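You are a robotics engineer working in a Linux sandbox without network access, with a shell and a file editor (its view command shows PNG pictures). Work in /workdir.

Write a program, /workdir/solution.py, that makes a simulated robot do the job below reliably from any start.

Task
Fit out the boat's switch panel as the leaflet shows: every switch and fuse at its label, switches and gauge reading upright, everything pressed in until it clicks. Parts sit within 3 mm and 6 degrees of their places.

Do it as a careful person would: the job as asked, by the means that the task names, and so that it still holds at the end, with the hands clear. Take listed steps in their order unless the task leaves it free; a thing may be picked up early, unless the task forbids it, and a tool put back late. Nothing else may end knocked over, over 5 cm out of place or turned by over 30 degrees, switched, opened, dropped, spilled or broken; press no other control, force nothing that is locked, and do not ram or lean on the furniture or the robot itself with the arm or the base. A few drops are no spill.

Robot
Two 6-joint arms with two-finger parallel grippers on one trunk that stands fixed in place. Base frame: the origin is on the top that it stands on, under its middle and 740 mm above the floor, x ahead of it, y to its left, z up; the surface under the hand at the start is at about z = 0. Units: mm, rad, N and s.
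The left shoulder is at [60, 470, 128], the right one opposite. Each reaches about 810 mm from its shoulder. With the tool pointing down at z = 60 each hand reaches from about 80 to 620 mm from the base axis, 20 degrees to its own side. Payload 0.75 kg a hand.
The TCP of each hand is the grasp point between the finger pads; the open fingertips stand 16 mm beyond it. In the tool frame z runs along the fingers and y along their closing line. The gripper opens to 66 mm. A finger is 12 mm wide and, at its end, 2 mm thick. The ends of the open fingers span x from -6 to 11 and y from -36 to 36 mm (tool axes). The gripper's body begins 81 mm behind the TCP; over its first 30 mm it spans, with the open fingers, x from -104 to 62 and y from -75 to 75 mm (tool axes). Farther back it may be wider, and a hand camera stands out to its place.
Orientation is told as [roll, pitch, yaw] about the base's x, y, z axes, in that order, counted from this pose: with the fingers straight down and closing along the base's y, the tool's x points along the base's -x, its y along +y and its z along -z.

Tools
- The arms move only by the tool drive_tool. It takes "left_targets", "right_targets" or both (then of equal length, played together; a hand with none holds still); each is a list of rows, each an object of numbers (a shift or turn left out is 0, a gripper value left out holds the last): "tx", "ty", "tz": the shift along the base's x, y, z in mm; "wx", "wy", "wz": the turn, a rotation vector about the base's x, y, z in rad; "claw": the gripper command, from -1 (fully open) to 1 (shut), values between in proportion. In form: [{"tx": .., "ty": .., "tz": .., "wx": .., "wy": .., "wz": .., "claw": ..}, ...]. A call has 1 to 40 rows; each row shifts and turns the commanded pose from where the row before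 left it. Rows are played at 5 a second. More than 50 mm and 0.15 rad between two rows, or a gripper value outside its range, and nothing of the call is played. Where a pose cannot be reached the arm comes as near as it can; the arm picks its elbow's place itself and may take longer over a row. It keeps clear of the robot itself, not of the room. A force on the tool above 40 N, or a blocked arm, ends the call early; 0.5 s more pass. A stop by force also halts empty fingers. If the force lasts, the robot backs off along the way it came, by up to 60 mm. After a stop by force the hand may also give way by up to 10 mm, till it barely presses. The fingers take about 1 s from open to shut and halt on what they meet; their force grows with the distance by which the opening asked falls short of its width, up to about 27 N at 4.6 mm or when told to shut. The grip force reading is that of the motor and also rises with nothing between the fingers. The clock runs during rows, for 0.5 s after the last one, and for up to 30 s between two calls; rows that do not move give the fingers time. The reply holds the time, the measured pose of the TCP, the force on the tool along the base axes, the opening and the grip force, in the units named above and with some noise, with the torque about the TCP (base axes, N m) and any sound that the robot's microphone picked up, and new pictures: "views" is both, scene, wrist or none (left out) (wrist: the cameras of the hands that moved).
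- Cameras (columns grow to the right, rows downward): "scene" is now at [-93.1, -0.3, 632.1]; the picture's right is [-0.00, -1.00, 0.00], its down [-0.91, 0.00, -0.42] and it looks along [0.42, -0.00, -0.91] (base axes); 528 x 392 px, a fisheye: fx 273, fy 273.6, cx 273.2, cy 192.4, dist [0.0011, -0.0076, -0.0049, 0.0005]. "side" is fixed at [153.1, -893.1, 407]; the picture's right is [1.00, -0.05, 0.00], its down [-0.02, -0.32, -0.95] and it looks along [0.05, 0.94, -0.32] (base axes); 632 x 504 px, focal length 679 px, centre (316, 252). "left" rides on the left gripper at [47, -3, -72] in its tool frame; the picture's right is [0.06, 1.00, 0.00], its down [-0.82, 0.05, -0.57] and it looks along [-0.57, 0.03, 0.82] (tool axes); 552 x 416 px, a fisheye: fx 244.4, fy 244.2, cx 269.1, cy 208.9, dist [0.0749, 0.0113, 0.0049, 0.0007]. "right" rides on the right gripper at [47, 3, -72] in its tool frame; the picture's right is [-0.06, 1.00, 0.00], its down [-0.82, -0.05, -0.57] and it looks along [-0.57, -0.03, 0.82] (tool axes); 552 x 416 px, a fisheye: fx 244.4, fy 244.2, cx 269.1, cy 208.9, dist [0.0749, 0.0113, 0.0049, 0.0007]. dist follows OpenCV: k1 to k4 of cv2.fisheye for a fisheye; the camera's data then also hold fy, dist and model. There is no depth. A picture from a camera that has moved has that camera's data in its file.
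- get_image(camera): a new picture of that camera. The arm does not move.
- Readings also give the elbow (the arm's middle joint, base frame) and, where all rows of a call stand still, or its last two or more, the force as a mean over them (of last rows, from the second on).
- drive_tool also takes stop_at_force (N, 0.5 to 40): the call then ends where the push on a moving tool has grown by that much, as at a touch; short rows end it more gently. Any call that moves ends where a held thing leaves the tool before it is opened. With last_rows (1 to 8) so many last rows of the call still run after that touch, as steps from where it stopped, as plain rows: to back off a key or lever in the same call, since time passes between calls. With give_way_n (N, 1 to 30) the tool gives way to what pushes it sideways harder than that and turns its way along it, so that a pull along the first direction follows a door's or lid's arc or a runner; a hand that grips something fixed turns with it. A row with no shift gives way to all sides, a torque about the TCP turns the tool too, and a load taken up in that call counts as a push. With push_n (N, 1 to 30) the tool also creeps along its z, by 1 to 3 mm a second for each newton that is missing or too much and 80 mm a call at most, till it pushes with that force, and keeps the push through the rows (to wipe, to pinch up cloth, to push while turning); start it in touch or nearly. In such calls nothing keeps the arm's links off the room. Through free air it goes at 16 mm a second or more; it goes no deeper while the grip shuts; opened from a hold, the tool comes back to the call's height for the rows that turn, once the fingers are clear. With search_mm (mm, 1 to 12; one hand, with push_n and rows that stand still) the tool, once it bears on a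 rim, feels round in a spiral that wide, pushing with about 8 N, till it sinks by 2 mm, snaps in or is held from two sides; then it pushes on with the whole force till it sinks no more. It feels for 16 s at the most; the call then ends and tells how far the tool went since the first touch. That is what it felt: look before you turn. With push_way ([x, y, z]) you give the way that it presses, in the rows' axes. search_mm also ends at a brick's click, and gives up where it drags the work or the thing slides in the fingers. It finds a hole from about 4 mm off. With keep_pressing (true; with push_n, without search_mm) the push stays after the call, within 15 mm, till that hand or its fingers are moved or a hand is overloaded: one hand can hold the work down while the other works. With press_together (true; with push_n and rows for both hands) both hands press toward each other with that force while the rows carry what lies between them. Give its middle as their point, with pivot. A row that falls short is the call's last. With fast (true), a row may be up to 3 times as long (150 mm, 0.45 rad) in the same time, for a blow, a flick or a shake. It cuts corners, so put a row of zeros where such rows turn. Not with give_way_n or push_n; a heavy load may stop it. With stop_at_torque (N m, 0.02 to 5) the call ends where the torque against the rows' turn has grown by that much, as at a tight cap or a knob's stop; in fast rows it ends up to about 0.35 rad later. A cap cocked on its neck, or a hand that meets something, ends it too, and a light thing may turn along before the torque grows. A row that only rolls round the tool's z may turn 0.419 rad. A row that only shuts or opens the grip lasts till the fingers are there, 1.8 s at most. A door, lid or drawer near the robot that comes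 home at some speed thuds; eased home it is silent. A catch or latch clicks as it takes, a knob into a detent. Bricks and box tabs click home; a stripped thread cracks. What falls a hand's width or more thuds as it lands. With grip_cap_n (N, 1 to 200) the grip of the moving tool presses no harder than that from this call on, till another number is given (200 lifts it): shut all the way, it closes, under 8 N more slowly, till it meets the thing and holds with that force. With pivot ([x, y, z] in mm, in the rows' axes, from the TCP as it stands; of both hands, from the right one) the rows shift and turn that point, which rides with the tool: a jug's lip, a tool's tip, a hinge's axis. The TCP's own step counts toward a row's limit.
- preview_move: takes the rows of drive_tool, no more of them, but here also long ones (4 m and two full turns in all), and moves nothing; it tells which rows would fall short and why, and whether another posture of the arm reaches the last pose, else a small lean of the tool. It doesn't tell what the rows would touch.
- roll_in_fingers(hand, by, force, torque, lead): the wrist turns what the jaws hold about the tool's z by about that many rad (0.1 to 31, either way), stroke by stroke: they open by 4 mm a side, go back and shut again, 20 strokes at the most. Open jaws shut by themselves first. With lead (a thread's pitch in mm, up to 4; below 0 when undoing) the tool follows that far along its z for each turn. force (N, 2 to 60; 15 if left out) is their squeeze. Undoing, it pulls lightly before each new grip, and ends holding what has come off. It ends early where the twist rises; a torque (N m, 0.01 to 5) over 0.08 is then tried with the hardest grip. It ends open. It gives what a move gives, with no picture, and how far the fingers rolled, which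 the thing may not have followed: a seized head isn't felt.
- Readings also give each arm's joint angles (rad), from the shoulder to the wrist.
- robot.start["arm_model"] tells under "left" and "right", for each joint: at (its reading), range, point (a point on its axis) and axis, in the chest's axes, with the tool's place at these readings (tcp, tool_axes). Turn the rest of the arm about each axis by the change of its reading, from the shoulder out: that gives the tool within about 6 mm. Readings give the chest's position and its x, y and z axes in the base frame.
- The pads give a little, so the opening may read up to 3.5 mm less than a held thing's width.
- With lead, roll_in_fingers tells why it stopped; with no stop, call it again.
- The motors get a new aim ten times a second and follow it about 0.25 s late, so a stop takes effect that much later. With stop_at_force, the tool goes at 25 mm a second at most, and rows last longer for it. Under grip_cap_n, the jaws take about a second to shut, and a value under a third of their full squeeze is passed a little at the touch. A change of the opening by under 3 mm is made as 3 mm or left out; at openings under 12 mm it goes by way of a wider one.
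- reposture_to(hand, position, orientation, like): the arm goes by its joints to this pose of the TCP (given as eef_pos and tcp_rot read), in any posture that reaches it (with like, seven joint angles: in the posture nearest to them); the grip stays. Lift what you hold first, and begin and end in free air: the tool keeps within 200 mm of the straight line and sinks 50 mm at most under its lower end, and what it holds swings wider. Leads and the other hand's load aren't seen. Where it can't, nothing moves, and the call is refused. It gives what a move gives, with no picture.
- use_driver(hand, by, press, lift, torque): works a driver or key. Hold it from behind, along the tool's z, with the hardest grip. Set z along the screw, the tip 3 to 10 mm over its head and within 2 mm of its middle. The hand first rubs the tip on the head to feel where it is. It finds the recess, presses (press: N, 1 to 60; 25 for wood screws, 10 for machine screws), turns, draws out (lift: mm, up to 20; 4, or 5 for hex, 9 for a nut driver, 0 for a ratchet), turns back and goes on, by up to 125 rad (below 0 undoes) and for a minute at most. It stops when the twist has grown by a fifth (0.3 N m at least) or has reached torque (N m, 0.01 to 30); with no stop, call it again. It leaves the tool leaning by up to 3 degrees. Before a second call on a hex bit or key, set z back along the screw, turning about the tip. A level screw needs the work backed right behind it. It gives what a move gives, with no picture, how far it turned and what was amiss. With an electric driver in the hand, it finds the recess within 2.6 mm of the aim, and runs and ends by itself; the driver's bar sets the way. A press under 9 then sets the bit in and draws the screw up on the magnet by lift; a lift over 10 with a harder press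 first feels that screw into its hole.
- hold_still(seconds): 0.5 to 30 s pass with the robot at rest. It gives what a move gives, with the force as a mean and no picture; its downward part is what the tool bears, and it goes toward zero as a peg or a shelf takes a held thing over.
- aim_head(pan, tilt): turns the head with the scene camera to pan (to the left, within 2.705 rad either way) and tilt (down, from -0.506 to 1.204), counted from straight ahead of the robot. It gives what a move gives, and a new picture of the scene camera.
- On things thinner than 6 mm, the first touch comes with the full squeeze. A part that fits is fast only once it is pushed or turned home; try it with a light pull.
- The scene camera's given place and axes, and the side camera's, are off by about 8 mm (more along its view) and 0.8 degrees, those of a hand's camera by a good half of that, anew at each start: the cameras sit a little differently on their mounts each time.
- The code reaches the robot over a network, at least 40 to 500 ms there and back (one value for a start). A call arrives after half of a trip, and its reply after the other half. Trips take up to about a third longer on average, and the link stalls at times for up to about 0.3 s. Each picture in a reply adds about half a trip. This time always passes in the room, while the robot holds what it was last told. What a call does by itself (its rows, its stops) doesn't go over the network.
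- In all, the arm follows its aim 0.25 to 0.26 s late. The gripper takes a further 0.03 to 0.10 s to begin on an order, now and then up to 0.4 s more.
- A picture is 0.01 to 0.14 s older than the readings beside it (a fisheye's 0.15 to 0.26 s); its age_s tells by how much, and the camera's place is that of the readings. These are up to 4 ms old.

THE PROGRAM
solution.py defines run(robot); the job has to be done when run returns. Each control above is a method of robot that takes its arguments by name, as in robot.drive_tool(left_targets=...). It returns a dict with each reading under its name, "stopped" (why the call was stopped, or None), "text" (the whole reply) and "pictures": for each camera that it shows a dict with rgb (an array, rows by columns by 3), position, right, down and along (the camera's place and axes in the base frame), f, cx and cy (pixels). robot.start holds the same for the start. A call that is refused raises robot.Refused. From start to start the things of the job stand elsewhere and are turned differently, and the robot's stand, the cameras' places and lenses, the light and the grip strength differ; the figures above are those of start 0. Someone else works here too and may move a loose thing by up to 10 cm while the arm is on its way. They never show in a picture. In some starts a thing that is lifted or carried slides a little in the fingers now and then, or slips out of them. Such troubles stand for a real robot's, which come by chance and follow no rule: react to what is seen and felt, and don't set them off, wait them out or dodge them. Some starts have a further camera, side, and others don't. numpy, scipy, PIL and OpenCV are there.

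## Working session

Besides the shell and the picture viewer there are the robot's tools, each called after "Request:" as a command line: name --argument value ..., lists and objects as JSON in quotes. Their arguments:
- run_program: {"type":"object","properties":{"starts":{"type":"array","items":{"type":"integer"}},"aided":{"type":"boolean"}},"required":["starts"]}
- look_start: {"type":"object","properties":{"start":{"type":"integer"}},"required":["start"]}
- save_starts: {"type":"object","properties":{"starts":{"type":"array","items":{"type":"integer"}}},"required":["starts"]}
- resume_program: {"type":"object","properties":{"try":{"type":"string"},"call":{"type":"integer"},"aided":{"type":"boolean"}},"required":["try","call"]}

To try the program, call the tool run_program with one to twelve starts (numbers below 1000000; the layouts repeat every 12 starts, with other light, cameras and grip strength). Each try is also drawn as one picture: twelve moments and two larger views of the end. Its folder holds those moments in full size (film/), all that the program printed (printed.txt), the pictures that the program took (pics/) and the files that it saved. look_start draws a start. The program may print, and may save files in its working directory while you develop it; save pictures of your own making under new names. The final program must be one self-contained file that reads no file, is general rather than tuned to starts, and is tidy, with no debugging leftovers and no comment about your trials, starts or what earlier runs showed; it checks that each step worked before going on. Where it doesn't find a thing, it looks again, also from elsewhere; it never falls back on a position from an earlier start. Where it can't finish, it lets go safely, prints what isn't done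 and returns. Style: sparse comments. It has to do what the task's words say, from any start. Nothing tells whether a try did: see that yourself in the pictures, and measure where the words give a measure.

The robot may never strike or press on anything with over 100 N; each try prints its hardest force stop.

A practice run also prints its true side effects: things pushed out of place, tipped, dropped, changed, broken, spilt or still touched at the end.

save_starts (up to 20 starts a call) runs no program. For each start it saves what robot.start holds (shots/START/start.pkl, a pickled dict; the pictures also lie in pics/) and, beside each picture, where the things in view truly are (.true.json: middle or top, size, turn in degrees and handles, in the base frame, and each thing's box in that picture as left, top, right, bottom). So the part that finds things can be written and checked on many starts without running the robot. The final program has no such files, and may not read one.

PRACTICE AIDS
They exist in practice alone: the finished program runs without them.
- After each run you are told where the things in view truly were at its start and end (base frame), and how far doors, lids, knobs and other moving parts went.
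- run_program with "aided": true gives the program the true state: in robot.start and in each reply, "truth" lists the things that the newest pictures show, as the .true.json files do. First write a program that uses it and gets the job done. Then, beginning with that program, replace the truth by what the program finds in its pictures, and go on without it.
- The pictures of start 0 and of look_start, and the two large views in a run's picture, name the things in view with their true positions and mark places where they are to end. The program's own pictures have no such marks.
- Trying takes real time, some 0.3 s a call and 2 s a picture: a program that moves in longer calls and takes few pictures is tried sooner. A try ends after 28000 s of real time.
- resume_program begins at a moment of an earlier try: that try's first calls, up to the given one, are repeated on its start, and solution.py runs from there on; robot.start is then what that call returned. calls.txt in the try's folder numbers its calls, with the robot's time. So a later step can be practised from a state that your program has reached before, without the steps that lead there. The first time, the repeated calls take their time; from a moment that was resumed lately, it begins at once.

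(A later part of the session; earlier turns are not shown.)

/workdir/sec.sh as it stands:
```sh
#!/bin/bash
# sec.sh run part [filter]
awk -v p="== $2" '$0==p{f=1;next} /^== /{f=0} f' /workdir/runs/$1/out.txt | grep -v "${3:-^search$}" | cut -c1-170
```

Request:
run_program --starts '[2,3,5,6,10]' --aided true

```text
start 2: the program ran to its end; ended at 990 s after 538 calls; force stops 0; side effects: none; picture: runs/054_start2/film.png
truly, at the start (base frame, mm): red rocker switch middle [162.0, 300.0, 18.0], turned -124.0 degrees; white rocker switch middle [90.0, 181.0, 18.0], turned -69.0 degrees; blue rocker switch middle [169.0, 203.0, 18.0], turned -62.0 degrees; green rocker switch middle [357.0, 109.0, 18.0], turned -88.0 degrees; yellow rocker switch middle [300.0, 186.0, 18.0], turned -94.0 degrees; orange fuse middle [347.0, -171.0, 17.0], turned -76.0 degrees; purple fuse middle [413.0, -155.0, 17.0], turned -76.0 degrees; red fuse middle [281.0, -188.0, 17.0], turned -76.0 degrees; yellow fuse middle [380.0, -163.0, 17.0], turned -76.0 degrees; blue fuse middle [314.0, -180.0, 17.0], turned -76.0 degrees; volt gauge middle [195.0, -316.0, 17.0], turned -107.0 degrees; power outlet middle [174.0, -234.0, 20.0], turned -122.0 degrees; rubber dust cap middle [437.0, -301.0, 12.0], turned -60.0 degrees; fuse stand middle [347.0, -172.0, 7.0], turned 14.0 degrees; switch panel leaflet middle [601.0, 56.0, 133.0], turned -93.0 degrees
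truly, at the end (base frame, mm): red rocker switch middle [275.0, 122.0, 46.0], turned -90.0 degrees; white rocker switch middle [275.0, 80.0, 46.0], turned -90.0 degrees; blue rocker switch middle [169.0, 203.0, 18.0], turned -62.0 degrees; green rocker switch middle [357.0, 109.0, 18.0], turned -88.0 degrees; yellow rocker switch middle [300.0, 186.0, 18.0], turned -94.0 degrees; orange fuse middle [347.0, -171.0, 17.0], turned -76.0 degrees; purple fuse middle [413.0, -155.0, 17.0], turned -76.0 degrees; red fuse middle [281.0, -188.0, 17.0], turned -76.0 degrees; yellow fuse middle [380.0, -163.0, 17.0], turned -76.0 degrees; blue fuse middle [314.0, -180.0, 17.0], turned -76.0 degrees; volt gauge middle [294.0, -98.0, 41.0], turned -90.0 degrees; power outlet middle [236.0, -98.0, 38.0], turned -100.0 degrees; rubber dust cap middle [236.0, -98.0, 61.0], turned 131.0 degrees; fuse stand middle [347.0, -172.0, 7.0], turned 14.0 degrees; motor rotor middle [285.0, -790.0, 50.0], turned -80.0 degrees; rotor holder middle [285.0, -820.0, 10.0], turned -90.0 degrees

start 3: the program ran to its end; ended at 885 s after 443 calls; force stops 0; side effects: none; picture: runs/054_start3/film.png
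truly, at the start (base frame, mm): red rocker switch middle [35.0, 196.0, 18.0], turned -93.0 degrees; white rocker switch middle [-3.0, 147.0, 18.0], turned -69.0 degrees; blue rocker switch middle [143.0, 278.0, 18.0], turned -93.0 degrees; green rocker switch middle [118.0, 223.0, 18.0], turned -86.0 degrees; yellow rocker switch middle [273.0, 129.0, 18.0], turned -113.0 degrees; orange fuse middle [189.0, -191.0, 17.0], turned -93.0 degrees; purple fuse middle [257.0, -194.0, 17.0], turned -93.0 degrees; red fuse middle [121.0, -188.0, 17.0], turned -93.0 degrees; yellow fuse middle [223.0, -192.0, 17.0], turned -93.0 degrees; blue fuse middle [155.0, -189.0, 17.0], turned -93.0 degrees; volt gauge middle [46.0, -222.0, 17.0], turned -58.0 degrees; power outlet middle [100.0, -312.0, 20.0], turned -78.0 degrees; rubber dust cap middle [260.0, -280.0, 12.0], turned -87.0 degrees; switch panel leaflet middle [467.0, -39.0, 133.0], turned -90.0 degrees; fuse stand middle [189.0, -191.0, 7.0], turned -3.0 degrees
truly, at the end (base frame, mm): red rocker switch middle [175.0, 122.0, 46.0], turned -90.0 degrees; white rocker switch middle [175.0, 80.0, 46.0], turned -90.0 degrees; blue rocker switch middle [143.0, 278.0, 18.0], turned -93.0 degrees; green rocker switch middle [118.0, 223.0, 18.0], turned -86.0 degrees; yellow rocker switch middle [273.0, 129.0, 18.0], turned -113.0 degrees; orange fuse middle [189.0, -191.0, 17.0], turned -93.0 degrees; purple fuse middle [257.0, -194.0, 17.0], turned -93.0 degrees; red fuse middle [121.0, -188.0, 17.0], turned -93.0 degrees; yellow fuse middle [223.0, -192.0, 17.0], turned -93.0 degrees; blue fuse middle [155.0, -189.0, 17.0], turned -93.0 degrees; volt gauge middle [194.0, -98.0, 41.0], turned -90.0 degrees; power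 outlet middle [136.0, -98.0, 38.0], turned -129.0 degrees; rubber dust cap middle [306.0, -204.0, 11.0], turned -53.0 degrees; fuse stand middle [189.0, -191.0, 7.0], turned -3.0 degrees; motor rotor middle [185.0, -790.0, 50.0], turned -80.0 degrees; rotor holder middle [185.0, -820.0, 10.0], turned -90.0 degrees

start 5: the program ran to its end; ended at 776 s after 453 calls; force stops 0; side effects: none; picture: runs/054_start5/film.png
truly, at the start (base frame, mm): red rocker switch middle [47.0, 262.0, 18.0], turned -85.0 degrees; white rocker switch middle [0.0, 216.0, 18.0], turned -99.0 degrees; blue rocker switch middle [156.0, 317.0, 18.0], turned -88.0 degrees; green rocker switch middle [118.0, 211.0, 18.0], turned -113.0 degrees; yellow rocker switch middle [304.0, 216.0, 18.0], turned -74.0 degrees; orange fuse middle [158.0, -201.0, 17.0], turned -90.0 degrees; purple fuse middle [226.0, -201.0, 17.0], turned -90.0 degrees; red fuse middle [90.0, -201.0, 17.0], turned -90.0 degrees; yellow fuse middle [192.0, -201.0, 17.0], turned -90.0 degrees; blue fuse middle [124.0, -201.0, 17.0], turned -90.0 degrees; volt gauge middle [-6.0, -164.0, 17.0], turned -116.0 degrees; power outlet middle [84.0, -320.0, 20.0], turned -96.0 degrees; rubber dust cap middle [204.0, -306.0, 12.0], turned -117.0 degrees; switch panel leaflet middle [448.0, -77.0, 133.0], turned -80.0 degrees; fuse stand middle [158.0, -201.0, 7.0], turned 0.0 degrees
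truly, at the end (base frame, mm): red rocker switch middle [175.0, 122.0, 46.0], turned -90.0 degrees; white rocker switch middle [175.0, 80.0, 46.0], turned -90.0 degrees; blue rocker switch middle [156.0, 317.0, 18.0], turned -88.0 degrees; green rocker switch middle [118.0, 211.0, 18.0], turned -113.0 degrees; yellow rocker switch middle [304.0, 216.0, 18.0], turned -74.0 degrees; orange fuse middle [158.0, -201.0, 17.0], turned -90.0 degrees; purple fuse middle [226.0, -201.0, 17.0], turned -90.0 degrees; red fuse middle [90.0, -201.0, 17.0], turned -90.0 degrees; yellow fuse middle [192.0, -201.0, 17.0], turned -90.0 degrees; blue fuse middle [124.0, -201.0, 17.0], turned -90.0 degrees; volt gauge middle [194.0, -98.0, 41.0], turned -90.0 degrees; power outlet middle [136.0, -98.0, 38.0], turned -104.0 degrees; rubber dust cap middle [136.0, -98.0, 61.0], turned -159.0 degrees; fuse stand middle [158.0, -201.0, 7.0], turned 0.0 degrees; motor rotor middle [185.0, -790.0, 50.0], turned -80.0 degrees; switch panel leaflet middle [448.0, -77.0, 133.0], turned -80.0 degrees

start 6: the program ran to its end; ended at 1609 s after 724 calls; force stops 0; side effects: none; picture: runs/054_start6/film.png
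truly, at the start (base frame, mm): red rocker switch middle [291.0, -181.0, 18.0], turned 69.0 degrees; white rocker switch middle [214.0, -262.0, 18.0], turned 69.0 degrees; blue rocker switch middle [67.0, -305.0, 18.0], turned 83.0 degrees; green rocker switch middle [220.0, -199.0, 18.0], turned 110.0 degrees; yellow rocker switch middle [3.0, -138.0, 18.0], turned 111.0 degrees; orange fuse middle [221.0, 201.0, 17.0], turned 82.0 degrees; purple fuse middle [154.0, 210.0, 17.0], turned 82.0 degrees; red fuse middle [289.0, 192.0, 17.0], turned 82.0 degrees; yellow fuse middle [188.0, 206.0, 17.0], turned 82.0 degrees; blue fuse middle [255.0, 196.0, 17.0], turned 82.0 degrees; volt gauge middle [78.0, 225.0, 17.0], turned 135.0 degrees; power outlet middle [163.0, 285.0, 20.0], turned 61.0 degrees; rubber dust cap middle [10.0, 252.0, 12.0], turned 60.0 degrees; fuse stand middle [221.0, 201.0, 7.0], turned 172.0 degrees
truly, at the end (base frame, mm): red rocker switch middle [125.0, -122.0, 46.0], turned 90.0 degrees; white rocker switch middle [184.0, -250.0, 21.0], turned 52.0 degrees; blue rocker switch middle [67.0, -305.0, 18.0], turned 83.0 degrees; green rocker switch middle [219.0, -199.0, 18.0], turned 111.0 degrees; yellow rocker switch middle [3.0, -138.0, 18.0], turned 111.0 degrees; orange fuse middle [221.0, 201.0, 17.0], turned 82.0 degrees; purple fuse middle [154.0, 210.0, 17.0], turned 82.0 degrees; red fuse middle [289.0, 192.0, 17.0], turned 82.0 degrees; yellow fuse middle [188.0, 206.0, 17.0], turned 82.0 degrees; blue fuse middle [255.0, 196.0, 17.0], turned 82.0 degrees; volt gauge middle [106.0, 98.0, 41.0], turned 90.0 degrees; power outlet middle [164.0, 98.0, 38.0], turned -47.0 degrees; rubber dust cap middle [43.0, 346.0, 11.0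], turned -81.0 degrees; fuse stand middle [221.0, 201.0, 7.0], turned 172.0 degrees; motor rotor middle [115.0, 790.0, 50.0], turned 100.0 degrees

start 10: the program ran to its end; ended at 998 s after 472 calls; force stops 0; side effects: none; picture: runs/054_start10/film.png
truly, at the start (base frame, mm): red rocker switch middle [69.0, 167.0, 18.0], turned -110.0 degrees; white rocker switch middle [175.0, 201.0, 18.0], turned -71.0 degrees; blue rocker switch middle [300.0, 231.0, 18.0], turned -90.0 degrees; green rocker switch middle [245.0, 152.0, 18.0], turned -60.0 degrees; yellow rocker switch middle [312.0, 129.0, 18.0], turned -121.0 degrees; orange fuse middle [143.0, -234.0, 17.0], turned -99.0 degrees; purple fuse middle [210.0, -244.0, 17.0], turned -99.0 degrees; yellow fuse middle [177.0, -239.0, 17.0], turned -99.0 degrees; blue fuse middle [109.0, -229.0, 17.0], turned -99.0 degrees; volt gauge middle [173.0, -336.0, 17.0], turned -75.0 degrees; power outlet middle [299.0, -260.0, 20.0], turned -114.0 degrees; rubber dust cap middle [312.0, -347.0, 12.0], turned -104.0 degrees; fuse stand middle [143.0, -234.0, 7.0], turned -9.0 degrees; switch panel leaflet middle [513.0, -105.0, 133.0], turned -79.0 degrees
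truly, at the end (base frame, mm): red rocker switch middle [225.0, 72.0, 46.0], turned -90.0 degrees; white rocker switch middle [225.0, 30.0, 46.0], turned -90.0 degrees; blue rocker switch middle [300.0, 231.0, 18.0], turned -90.0 degrees; green rocker switch middle [245.0, 152.0, 18.0], turned -60.0 degrees; yellow rocker switch middle [312.0, 129.0, 18.0], turned -121.0 degrees; orange fuse middle [143.0, -234.0, 17.0], turned -99.0 degrees; purple fuse middle [210.0, -244.0, 17.0], turned -99.0 degrees; red fuse middle [76.0, -223.0, 17.0], turned -99.0 degrees; yellow fuse middle [177.0, -239.0, 17.0], turned -99.0 degrees; blue fuse middle [109.0, -229.0, 17.0], turned -99.0 degrees; volt gauge middle [244.0, -148.0, 41.0], turned -90.0 degrees; power outlet middle [186.0, -148.0, 38.0], turned 46.0 degrees; rubber dust cap middle [186.0, -148.0, 61.0], turned 173.0 degrees; fuse stand middle [143.0, -234.0, 7.0], turned -9.0 degrees; switch panel leaflet middle [513.0, -105.0, 133.0], turned -79.0 degrees; motor rotor middle [235.0, -840.0, 50.0], turned -80.0 degrees
```

```bash
cd /workdir && for s in 2 3 5 6 10; do echo "#### $s"; grep -E '^==|DROP|Trying|seated|GAVE|STOP|itted|Error' runs/054_start$s/out.txt | cut -c1-80 | uniq -c | tr -s ' ' | tr '\n' ';'; echo; done
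```

```text
#### 2
 1 == red switch; 1 DROP at [172.1 285.9 62.6]; 1 Trying again: the red switch has slipped out.; 1 STOP stopped in row 8 (left hand): the held thing left the tool; the commanded p; 1 Trying again: the red switch has slipped out.; 1 seated True True; 1 == white switch; 1 DROP at [ 87.5 184.3 72.3]; 1 Trying again: the white switch has slipped out.; 1 seated True True; 1 == gauge; 1 DROP at [ 217.9 -294.6 64. ]; 1 Trying again: the gauge has slipped out.; 1 seated True True; 1 == outlet; 1 DROP at [ 183.7 -222.5 54.4]; 1 Trying again: the outlet has slipped out.; 1 seated True True; 1 == dust cap; 1 DROP at [ 445. -295.6 70.6]; 1 Trying again: the dust cap has slipped out.; 1 seated True True; 1 Not fitted: ['blue switch', 'green switch', 'yellow switch', 'orange fuse', 'pur;
#### 3
 1 == red switch; 1 DROP at [ 42.4 196.4 73.8]; 1 Trying again: the red switch has slipped out.; 1 seated True True; 1 == white switch; 1 DROP at [ 1.1 145. 72.6]; 1 Trying again: the white switch has slipped out.; 1 seated True True; 1 == gauge; 1 DROP at [ 49. -218.5 58.5]; 1 Trying again: the gauge has slipped out.; 1 seated True True; 1 == outlet; 1 DROP at [ 103.6 -310.5 82. ]; 1 Trying again: the outlet has slipped out.; 1 seated True True; 1 == dust cap; 1 DROP at [ 265.8 -279.6 56.4]; 1 Trying again: the dust cap has slipped out.; 4 Trying again: there is no grip for the dust cap.; 1 Not fitted: ['blue switch', 'green switch', 'yellow switch', 'orange fuse', 'pur;
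#### 5
 1 == red switch; 1 DROP at [ 44.3 260.6 71.9]; 1 Trying again: the red switch has slipped out.; 1 seated True True; 1 == white switch; 1 DROP at [ -3. 212.2 71.1]; 1 Trying again: the white switch has slipped out.; 1 seated True True; 1 == gauge; 1 DROP at [ 5.8 -152. 57.2]; 1 Trying again: the gauge has slipped out.; 1 seated True True; 1 == outlet; 1 DROP at [ 84.4 -321.5 89.1]; 1 Trying again: the outlet has slipped out.; 1 seated True True; 1 == dust cap; 1 DROP at [ 202.7 -305. 55.7]; 1 Trying again: the dust cap has slipped out.; 1 seated True True; 1 Not fitted: ['blue switch', 'green switch', 'yellow switch', 'orange fuse', 'pur;
#### 6
 1 == red switch; 1 DROP at [ 300.5 -177.9 86.7]; 1 Trying again: the red switch has slipped out.; 1 seated True True; 1 == white switch; 1 DROP at [ 223.8 -259.9 74.2]; 1 Trying again: the white switch has slipped out.; 7 Trying again: the white switch is not where it was.; 2 Trying again: the white switch is not to be found.; 1 == gauge; 1 DROP at [ 80.3 221. 58.6]; 1 Trying again: the gauge has slipped out.; 1 seated True True; 1 == outlet; 1 DROP at [166.6 266.3 58.8]; 1 Trying again: the outlet has slipped out.; 1 seated True True; 1 == dust cap; 1 DROP at [ 20.3 230.7 60.9]; 1 Trying again: the dust cap has slipped out.; 4 Trying again: there is no grip for the dust cap.; 1 Not fitted: ['white switch', 'blue switch', 'green switch', 'yellow switch', 'or;
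#### 10
 1 == red switch; 1 DROP at [ 71.8 164.7 72.5]; 1 Trying again: the red switch has slipped out.; 1 seated True True; 1 == white switch; 1 DROP at [176.9 201.1 71.7]; 1 Trying again: the white switch has slipped out.; 1 seated True True; 1 == gauge; 1 DROP at [ 174.4 -334.9 57.3]; 1 Trying again: the gauge has slipped out.; 1 seated True True; 1 == outlet; 1 DROP at [ 295.8 -253.7 81.9]; 1 Trying again: the outlet has slipped out.; 1 seated True True; 1 == dust cap; 1 DROP at [ 305.5 -315.4 59. ]; 1 Trying again: the dust cap has slipped out.; 1 seated True True; 1 Not fitted: ['blue switch', 'green switch', 'yellow switch', 'orange fuse', 'pur;
```

```bash
cd /workdir && ls && ./sec.sh 054_start6 "white switch" | head -60
```

```text
b1.py
b2.py
bad1.pkl
bad2.pkl
bad3.pkl
bad4.pkl
base0.py
build.sh
cal1.pkl
cal1.py
cal2.py
cal3.py
cal4.py
cand_036.py
cand_041.py
cand_048.py
chk.py
d1.py
d2.py
d3.py
debug.py
dev.py
dev_head.txt
e1.py
e2.py
e3.py
e4.py
e5.py
ed.py
ex10.py
ex11.py
ex12.py
ex13.py
ex2.py
ex3.py
ex4.py
ex5.py
ex6.py
ex7.py
ex8.py
ex9.py
exlib.py
explore.py
fs.py
g1.py
g10.py
g11.py
g12.py
g2.py
g3.py
g4.py
g5.py
g6.py
g7.py
g8.py
g9.py
good_032.py
h1.py
h2.py
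h3.py
h4.py
h5.py
inj.sh
inject.py
k1.py
k2.py
k3.py
k4.py
k5.py
kin0.py
lastpics.py
ld.py
lg.sh
lt.py
m_fing.py
m_fing2.py
m_fing3.py
m_panel.py
m_panel2.py
m_parts.py
m_parts2.py
miss.py
mont.py
mount0.pkl
o1.txt
o2.txt
o3.py
o4.py
o5.py
o6.py
off.py
p1.py
panel0.pkl
panel1.pkl
patches
pc.py
pics
plot.py
quiet.py
resume_tail.py
runs
sec.sh
shots
solution.py
src
src_032
src_048
src_pre_tidy
start0
stub_eyes.py
t1.py
t2.py
t3.py
t4.py
t5.py
t6.py
t7.py
t8.py
t_bl.py
t_k.py
t_st.py
tr.py
trm.py
v
vis0.py
zoom.py
plan right 0 0.00 53 True True [130.8 -81.3 28. ] 0
pre 0.72 [-0.4 2.3 -0.3 0.1 -0.1 0.6]
marks 0.84433025 0.00
TRUE pre [-6.7 1.1 0.6] tilt 0 0 yaw -1
plan right 0 0.00 53 True True [130.8 -81.3 28. ] 0
pre 0.70 [-0.3 0.4 -0.5 0. -0.1 -0.1]
marks 0.7948524 0.00
TRUE pre [-6.2 1.2 1.1] tilt 0 0 yaw -1
grip 37.80 [ 0.3 -0.8 -0.1 0.1 0. -0. ]
hold firm q 0.65 like 0.93 merit 6.76 [-0.4 -0.1 0.3 -0.1 -0. 0.1]
TRUE held [ 2. 5.9 -1.3] tilt 0 0 yaw -1
DROP at [ 223.8 -259.9 74.2]
Trying again: the white switch has slipped out.
overview 0.78
stand 0.61
search white switch 0.39
search white switch 0.14
search white switch 0.00
search white switch 0.38
search white switch 0.63
plan right 270 -0.70 36.20 False True [ 340. -240. 0.] 0
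pre 0.53 [-0.6 0.4 1. 0.5 1.1 -0. ]
marks 0.71137077 0.00
TRUE pre [-5. 0.1 0.3] tilt 79 80 yaw -1
plan right 270 -0.70 36.20 False True [ 340. -240. 0.] 0
pre 0.09 [-154.4 -4.7 -38.9 72.2 -1.9 153.4]
TRUE pre [-5. 0.1 0.3] tilt 79 80 yaw -1
Trying again: the white switch is not where it was.
overview 0.79
stand 0.62
search white switch 0.18
search white switch 0.53
plan right 90 -0.70 36.20 False True [ 340. -240. 0.] 0
pre 0.55 [-0.8 -0.5 1.6 -0.2 1.2 1.1]
marks 0.6944945 180.00
TRUE pre [-4.5 -0.2 0.2] tilt 79 80 yaw -1
plan right 270 -0.70 36.20 False True [ 340. -240. 0.] 0
pre 0.09 [-156.1 -5.3 -39.6 74.3 -1.8 152.5]
TRUE pre [-4.5 -0.2 0.2] tilt 79 80 yaw -1
Trying again: the white switch is not where it was.
overview 0.78
stand 0.61
search white switch 0.18
search white switch 0.45
plan right 90 -0.70 36.20 False True [ 340. -240. 0.] 0
pre 0.55 [-0.7 -0.5 1.2 -0.5 0.8 1.1]
marks 0.65980047 180.00
TRUE pre [-4.9 -0.1 0.2] tilt 79 80 yaw -1
plan right 90 0.90 36.20 False True [ 340. -240. 0.] 0
pre 0.55 [ 0.3 -0.9 -0.7 -2.1 -0.5 0.2]
TRUE pre [-5.5 0.2 0.1] tilt 79 82 yaw -1
plan right 270 -0.70 36.20 False True [ 340. -240. 0.] 0
pre 0.05 [-149.8 -2.4 -32.1 74.5 -3.9 153.6]
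TRUE pre [-5.5 0.2 0.1] tilt 79 82 yaw -1
Trying again: the white switch is not where it was.
overview 0.78
stand 0.62
search white switch 0.17
search white switch 0.37
search white switch 0.41
```

```bash
cd /workdir && cat build.sh && wc -l src/*.py
```

```text
#!/bin/bash
cd /workdir
if [ "$1" = final ]; then cat src/[a-j]_*.py | grep -v '#D$' > solution.py; else cat src/[a-j]_*.py debug.py > solution.py; fi
python3 -c "import ast;ast.parse(open('solution.py').read())" && wc -l solution.py
    97 src/a_geom.py
   240 src/b_vision.py
   152 src/c_models.py
    56 src/d_kin.py
   249 src/e_arm.py
   184 src/f_parts.py
   167 src/g_plan.py
   270 src/h_find.py
   215 src/i_eyes.py
   347 src/j_job.py
  1977 total
```

```bash
cd /workdir && ./build.sh final && awk 'length>120' solution.py | wc -l && grep -n 'log(\|keep(\|#D' solution.py; cp solution.py cand_055.py; cat src/j_job.py
```

```text
1935 solution.py
0
231:    logs = np.log(np.asarray(rgb, np.float32) + 30)
270:            hue = 130 * (tint(rgb) + 0.25 * np.log(rgb + 30).mean(2, keepdims=True))
1150:        return tint(rgb) + (0.15 if vivid else 0.6) * np.log(rgb + 30).mean(-1, keepdims=True)
1302:        face = np.log(plan_view(self.picture, self.camera, top, (5, 14), 1.0)[0].clip(0) + 30)
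1312:        stripes = [np.linalg.norm((-1, 2, -2, 2, -1) @ np.log(face.clip(0) + 30).mean(0)[::4]) for face in faces]
1376:        grey = self.mask * np.log(picture.sample(picture.project(apply(pose, self.points))).clip(0).mean(2) + 30)
1388:    grey = blur(np.log(view.picture.image.mean(2) + 30), 3)
1396:            shown &= values > np.log(100)
1564:            return np.log(each.support + 2) + 2.5 * likeness(each.pose)


# ---------------------------------------------------------------- the job

def centred(hold, grip):
    """A part's pose in the tool's frame, once the fingers have squared it up between them."""
    across = hold[:3, :3] @ grip.pose[:3, 1]
    hold = shift(*PAD) @ turn(*np.cross(across, (0, 1, 0))) @ shift(*-PAD) @ hold
    return shift(y=-apply(hold @ grip.pose, PAD)[1]) @ hold


class Insertion:
    """Puts the part that an arm holds into its seat. Heights are above the seat, y is the closing line."""

    def __init__(self, job, plan):
        self.job, self.arm, self.part = job, plan.arm, plan.arm.part
        self.spin = turn(z=plan.grip.angle * self.part.round)
        self.place = inverse(job.room.panel) @ plan.goal @ self.spin
        self.seat = job.room.panel @ self.place

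    def tool(self, height, lean=0.0, x=0.0, y=0.0):
        return self.seat @ shift(x, y - 7 * lean, height) @ turn(x=-lean) @ inverse(self.arm.hold @ self.spin)

    def offset(self):
        return (inverse(self.seat) @ self.arm.pose @ self.arm.hold)[:3, 3]

    def height(self):
        return self.offset()[2]

    def push(self, forces, lean=0.0):
        in_base = np.array(forces) @ self.seat[:3, :3].T
        self.arm.bear(self.tool(self.height(), lean), self.arm.hold[:3, 3], in_base, rest=2)
        self.state("push %s" % np.array(forces)[-1])  #D

    def state(self, tag):  #D
        log(" ", tag, vector_of(inverse(self.seat) @ self.arm.pose @ self.arm.hold @ self.spin) * DEG, round(self.arm.force[2]))  #D
#D
    def aim(self, x, y, after_miss):
        arm, part, lean = self.arm, self.part, self.part.lean
        hover = part.depth + 4 + 14 * lean
        arm.go(self.tool(hover + 4, lean), 6, free=False)
        arm.settle(self.tool(hover + 4, lean), 2.0)
        picture = arm.relax(look=True)
        self.job.check(arm)
        panel = self.job.eyes.fit_panel(arm, picture)
        self.seat = (self.job.room.panel if panel is None else panel) @ self.place
        jolted = not self.job.eyes.fit_held(arm, picture) and after_miss and not isinstance(part, Fuse)
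        if jolted or np.abs(between(arm.pose, self.tool(hover, lean))[3:]).max() > 0.45:
            raise Trouble(f"the {part.name} sits askew in the fingers")
        arm.go(self.tool(hover, lean, x, y), 3)
        arm.settle(self.tool(hover, lean, x, y), 1.4)
        arm.trim(arm.hold[:3, 3], (self.tool(part.depth - 1.5 * isinstance(part, Fuse), lean, x, y) @ arm.hold)[:3, 3])
        self.job.check(arm)
        self.state("hover")  #D

    def enter(self):
        """Lowers the part lightly. Returns whether it has sunk in."""
        part, lean = self.part, self.part.lean
        inside = part.depth - np.clip(0.32 * part.depth, 0, 5)
        self.arm.dip(self.height() - part.depth, 0.008 if isinstance(part, Fuse) else 0.012)
        self.state("dip")  #D
        pushes = [[(0, 20 * lean * s, -4) for s in (0.25, 0.5, 0.75, 1)], [(0, 0, -6)]]
        if part.depth < 10:
            pushes += [[(0, 0, -8)]]
        if isinstance(part, Fuse):
            pushes += [[(3, 0, -9), (3, 0, -9), (-3, 0, -9), (-3, 0, -10), (0, 0, -12)]]
        for forces in pushes:
            if self.height() > inside:
                self.push(forces, lean)
        self.job.check(self.arm)
        return self.height() < inside and np.linalg.norm(self.offset()[:2]) < 4.5

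    def back_out(self, why):
        self.arm.go(self.tool(self.part.depth + 17), 6, free=False)
        raise Trouble(f"the {self.part.name} {why}")

    def run(self):
        arm, part = self.arm, self.part
        self.job.travel(arm, self.tool(part.depth + 17, part.lean))
        offsets = (0, 0), (0, 0), (0.7, 0), (-0.7, 0), (0, 0.7), (0, -0.7), (0, 0), (1.4, 0), (-1.4, 0)
        for misses, (x, y) in enumerate(offsets if isinstance(part, Fuse) else offsets[:3]):
            self.aim(x, y, misses > 0)
            arm.clicked = False
            if self.enter():
                break
        else:
            self.back_out("does not enter")
        pushes = [(0, 0, 6), (0, 0, 10), (0, 0, 14)]
        if part.plan.grip.by_corner:
            pushes = []
        elif isinstance(part, Fuse):
            pushes += [(6, 0, 14), (-6, 0, 14), (0, 0, 18), (0, 3, 18), (0, -3, 18), (8, 0, 18), (-8, 0, 18)]
        else:
            pushes += [(0, 0, 18), (0, 0, 22)]
            height, shares = max(self.height(), 2), np.linspace(0.1, 1, 8)
            way = [self.tool(height + s * (2 - height), part.lean * max(0, 1 - 2 * s)) for s in shares]
            arm.follow(way, free=False)
            self.state("deep")  #D
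        for x, y, force in pushes:
            if arm.clicked or arm.reply["stopped"] or self.height() < -2:
                break
            if force > 10 and self.height() > 4.8:
                self.back_out("jams")
            self.push([(x * s, y * s, -force) for s in (np.linspace(0, 1, 5) if x or y else [1])])
        self.job.eyes.fit_seated(arm, self.job.let_go(arm), part)


class Job:
    def __init__(self, robot):
        self.robot = robot
        self.arms = [Arm(robot, hand) for hand in HANDS]
        self.arms[0].other, self.arms[1].other = self.arms[::-1]
        self.room = Room([arm.links.shoulder for arm in self.arms])
        self.eyes = Eyes(robot, self.room, self.arms)

    def check(self, arm):
        if arm.part and arm.opening < arm.width - max(2, 0.15 * arm.width):
            part, arm.part, part.pose = arm.part, None, None
            self.eyes.last_seen = apply(arm.pose, PAD)
            raise Trouble(f"the {part.name} has slipped out")
        if arm.reply["stopped"]:
            raise Trouble(f"the {arm.hand} arm was stopped")

    def travel(self, arm, goal, opening=None, look=False):
        if not arm.other.parked():
            self.travel(arm.other, arm.other.home)
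        way = route(self.room, arm, goal, opening or 0)
        if way is None:
            raise Trouble(f"there is no clear way for the {arm.hand} arm")
        picture = arm.follow(way, opening=opening, rest=2, look=look)
        self.check(arm)
        if goal is arm.home:
            arm.sync()
        return picture

    def park(self):
        for arm in sorted(self.arms, key=Arm.parked):
            if not arm.parked():
                self.travel(arm, arm.home)

    def prepare(self):
        """Finds the panel, and calibrates each arm and its camera on it."""
        for arm in self.arms:
            arm.go(arm.home, opening=66)
            if not arm.parked():
                arm.repose(arm.home)
            self.eyes.fit_mount(arm, arm.drive(rest=2, look=True))
        self.eyes.find_panel()
        self.eyes.find_leaflet()
        views = ((0, 190, 140, -1.57, 0, -0.3), (-50, 110, 115, -0.4, 0.15, -0.2), (30, 80, 125, -2.4, -0.15, 0),
                 (-20, 20, 120, 0, 0, 0.1), (0, 90, 115, -1.5, 0, 0.1), (0, 130, 150, -0.8, 0, 0),
                 (-30, 60, 140, -2, 0, -0.1))
        for arm in self.arms:
            good = 0
            for x, y, z, yaw, roll, pitch in views:
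                above = shift(*self.room.panel[:2, 3]) @ flat(x, arm.side * y, arm.side * yaw, z)
                pose = above @ turn(roll, pitch) @ DOWN
                if good < 5 and route(self.room, arm, pose, 66):
                    good += self.eyes.fit_panel(arm, self.travel(arm, pose, look=True)) is not None
            log("calibrated", good, arm.offsets * 57.3)  #D
            if good < 2:
                raise Trouble(f"the {arm.hand} hand's camera does not make out the panel")
        self.park()
        self.eyes.find_leaflet()
        self.eyes.survey()

    def look_for(self, part):
        """Searches with the hands' cameras: at the stand, where it was last, then all over the table."""
        room, eyes, places = self.room, self.eyes, []
        if isinstance(part, Fuse) and room.stand.pose is not None:
            places.append((room.stand.pose[:2, 3], 3, False))
        if eyes.last_seen is not None:
            places.append((eyes.last_seen[:2], 2, True))
        places += [(place, 1, True) for place in itertools.product((200, 50, 350), (0, -150, 150, -290, 290))]
        for place, views, toppled in places:
            point = np.array([*place, min(room.floor(np.array([*place, 0])), 25)])
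            for arm, pose in itertools.islice(viewpoints(room, self.arms, point), views):
                view = eyes.view(arm, self.travel(arm, pose, 66, look=True))
                eyes.refresh_around(view, point)
                keep("look", arm, part, arm.reply, arm.hand, self.room)  #D
                unseen = [each for each in room.parts if each.pose is None]
                eyes.search(view, [part] if toppled else unseen, toppled)
                if part.pose is not None:
                    return
        raise Impasse(f"the {part.name} is not to be found")

    def plan(self, part):
        plan = part.plan = plan_for(self.room, self.arms, part)
        if plan is None:
            for arm, pose in itertools.islice(viewpoints(self.room, self.arms, apply(part.pose, part.centre)), 1):
                self.eyes.inspect(arm, self.travel(arm, pose, 66, look=True), part)
            raise Impasse(f"there is no grip for the {part.name}")
        log("plan", plan.arm.hand, round(np.degrees(plan.grip.angle)), round(plan.grip.slant, 1), plan.opening, plan.to_seat, plan.grip.by_head, plan.goal[:3, 3], round(np.degrees(tilt_of(plan.goal))))  #D
        return plan

    def take(self, part):
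        plan, height = self.plan(part), 55
        for look in range(6):
            arm, before = plan.arm, part.pose
            self.travel(arm, shift(z=height) @ part.pose @ plan.grip.pose, plan.opening)
            if height < 30:
                arm.settle(shift(z=height) @ part.pose @ plan.grip.pose, 2.0)
            self.eyes.inspect(arm, arm.relax(look=True), part)
            moved = between(before, part.pose)
            steady = np.linalg.norm(moved[:3]) < 4 and np.linalg.norm(moved[3:]) < 0.15
            grasp = part.pose @ plan.grip.pose
            if height < 30 and steady and crowding(self.room, part, grasp[None], plan.opening)[0] < np.inf:
                break
            plan, height = self.plan(part), 22 if np.linalg.norm(moved[:3]) < 25 else 55
        else:
            raise Trouble(f"the {part.name} is not seen twice in one place")
        arm.go(shift(z=1) @ grasp, 5)
        self.check(arm)
        arm.settle(grasp, 1.0)
        self.check(arm)
        if plan.grip.by_corner:
            arm.dip(2.5)
        picture = arm.relax(opening=0, rest=7, look=True)
        if arm.opening > plan.grip.width + 0.5:  # the fingers may be late
            picture = arm.drive(opening=0, rest=5, look=True)
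        log("grip", arm.opening, vector_of(inverse(grasp) @ arm.pose) * DEG)  #D
        if abs(arm.opening + 1.2 - plan.grip.width) > 2.5:
            arm.drive(opening=plan.opening, rest=5)
            raise Trouble(f"the fingers have missed the {part.name}")
        arm.part, arm.width = part, arm.opening
        arm.hold = arm.settled = centred(inverse(arm.pose) @ part.pose, plan.grip)
        self.eyes.fit_held(arm, picture, just_taken=True)
        arm.go(shift(z=36) @ arm.pose, 6, rest=2)
        self.check(arm)

    def let_go(self, arm):
        part, arm.part = arm.part, None
        part.pose = arm.pose @ arm.hold
        arm.relax()
        arm.drive(opening=max(arm.opening + 8, 14), rest=5)
        return arm.go(shift(z=28) @ arm.pose, 6, rest=2, look=True)

    def set_down(self, arm, goal, tool):
        """Lowers a part onto the table, with the tool kept at the tilt that is known to be clear."""
        part = arm.part
        self.eyes.fit_held(arm, self.travel(arm, shift(z=16) @ tool, look=True))
        above = shift(z=4 - min(apply(tool @ arm.hold, part.corners)[:, 2].min(), 3)) @ tool
        arm.go(above, 4)
        self.check(arm)
        arm.settle(above, 1.5)
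        arm.dip(4, 0.008)
        picture = self.let_go(arm)
        part.pose, part.refuted = goal, []
        self.eyes.inspect(arm, picture, part)

    def press(self, part):
        """Presses a part that stands in its seat home with the fingertips."""
        arm, tip, touch = touch_for(self.room, self.arms, part)
        self.travel(arm, shift(z=10) @ touch, part.span)
        arm.settle(shift(z=3) @ touch, 1.2)
        arm.trim(tip, apply(touch, tip), 0.5, 5)
        self.check(arm)
        arm.clicked = False
        arm.dip(arm.pose[2, 3] - touch[2, 3], 0.008)
        for force in (8, 14, 20, 25, 29):
            if not arm.clicked and not arm.reply["stopped"]:
                arm.bear(shift(z=arm.pose[2, 3] - touch[2, 3]) @ touch, tip, [(0, 0, -force)], rest=2)
                log("  press", force, between(touch, arm.pose) * DEG, round(arm.force[2]))  #D
        arm.relax()
        arm.go(shift(z=20) @ arm.pose, 6)
        self.eyes.fit_seated(arm, arm.drive(opening=max(30, part.span + 14), rest=4, look=True), part)

    def put_aside(self, arm):
        """Sets a held part down where the table is free, as nearly upright as the hand can manage."""
        part, spots = arm.part, free_spots(self.room, arm.part, arm.side)
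        skin = np.vstack([apply(arm.hold, part.corners), hand_points(arm.opening)[:14] + (0, 0, 2)])
        for easing, (x, y), yaw in itertools.product((0, 0.4, 0.7, 1), spots, np.arange(0, 2 * PI, PI / 4)):
            goal = flat(x, y, yaw_of(arm.pose @ arm.hold) + yaw) @ part.rests[0]
            tool = goal @ inverse(arm.hold)
            upward = unit(np.cross(tool[:3, 2], (0, 0, -1))) * np.arccos(np.clip(-tool[2, 2], -1, 1))
            tool = shift(x, y) @ turn(*easing * upward) @ shift(-x, -y) @ tool
            tool = shift(z=-apply(tool, skin)[:, 2].min()) @ tool
            cost = crowding(self.room, part, tool[None], arm.opening + 8)[0] + strain(arm, tool)
            if cost < np.inf and arm.reaches(tool):
                return self.set_down(arm, goal, tool)
        raise Trouble(f"there is no room to set the {part.name} down")

    def withdraw(self, keep_fuse=False):
        """Lifts the hands clear, empties and parks them. A fuse, which cannot stand on the table, may be kept."""
        for arm in self.arms:
            if not arm.parked():
                arm.go(raised(arm.pose, 105), 10, free=False)
                self.check(arm)
            if arm.part and not (keep_fuse and isinstance(arm.part, Fuse)):
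                self.put_aside(arm)
        self.park()

    def fit(self, part):
        """Takes a part from wherever it is to its seat, step by step, and starts afresh after a mishap."""
        log("==", part.name)  #D
        self.eyes.last_seen, troubled, pressed, patience = None, False, False, 12
        while patience > 0:
            patience -= 1
            try:
                if troubled:
                    self.withdraw(keep_fuse=True)
                    self.eyes.survey()
                troubled, held = False, any(arm.part is part for arm in self.arms)
                if not held and part.pose is None:
                    self.look_for(part)
                if not held and not pressed and self.room.in_seat(part, part.pose):
                    pressed = True
                    self.press(part)
                else:
                    if not held:
                        self.take(part)
                    pressed = part.plan.grip.by_corner
                    if part.plan.to_seat:
                        Insertion(self, part.plan).run()
                    else:
                        self.set_down(part.plan.arm, part.plan.goal, part.plan.goal @ part.plan.grip.pose)
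                if part.seated:
                    return
            except Trouble as trouble:
                print(f"Trying again: {trouble}.")
                part.failures += [part.plan] if part.plan else []
                troubled, patience = True, patience - 2 * isinstance(trouble, Impasse)
        self.withdraw()

    def finish(self):
        for attempt in range(3):
            try:
                return self.withdraw()
            except Trouble as trouble:
                print(f"While withdrawing: {trouble}.")


def run(robot):
    job = Job(robot)
    try:
        job.prepare()
        for step in job.room.steps:
            for part in step + step:
                if not part.seated:
                    job.fit(part)
            if not all(part.seated for part in step):
                raise Trouble("the next step has to wait for this one")
    except Trouble as trouble:
        print(f"Stopped: {trouble}.")
    job.finish()
    missing = [part.name for part in job.room.parts if not part.seated]
    print("Not fitted: " + ", ".join(missing) + "." if missing else "The panel is fitted out.")
```

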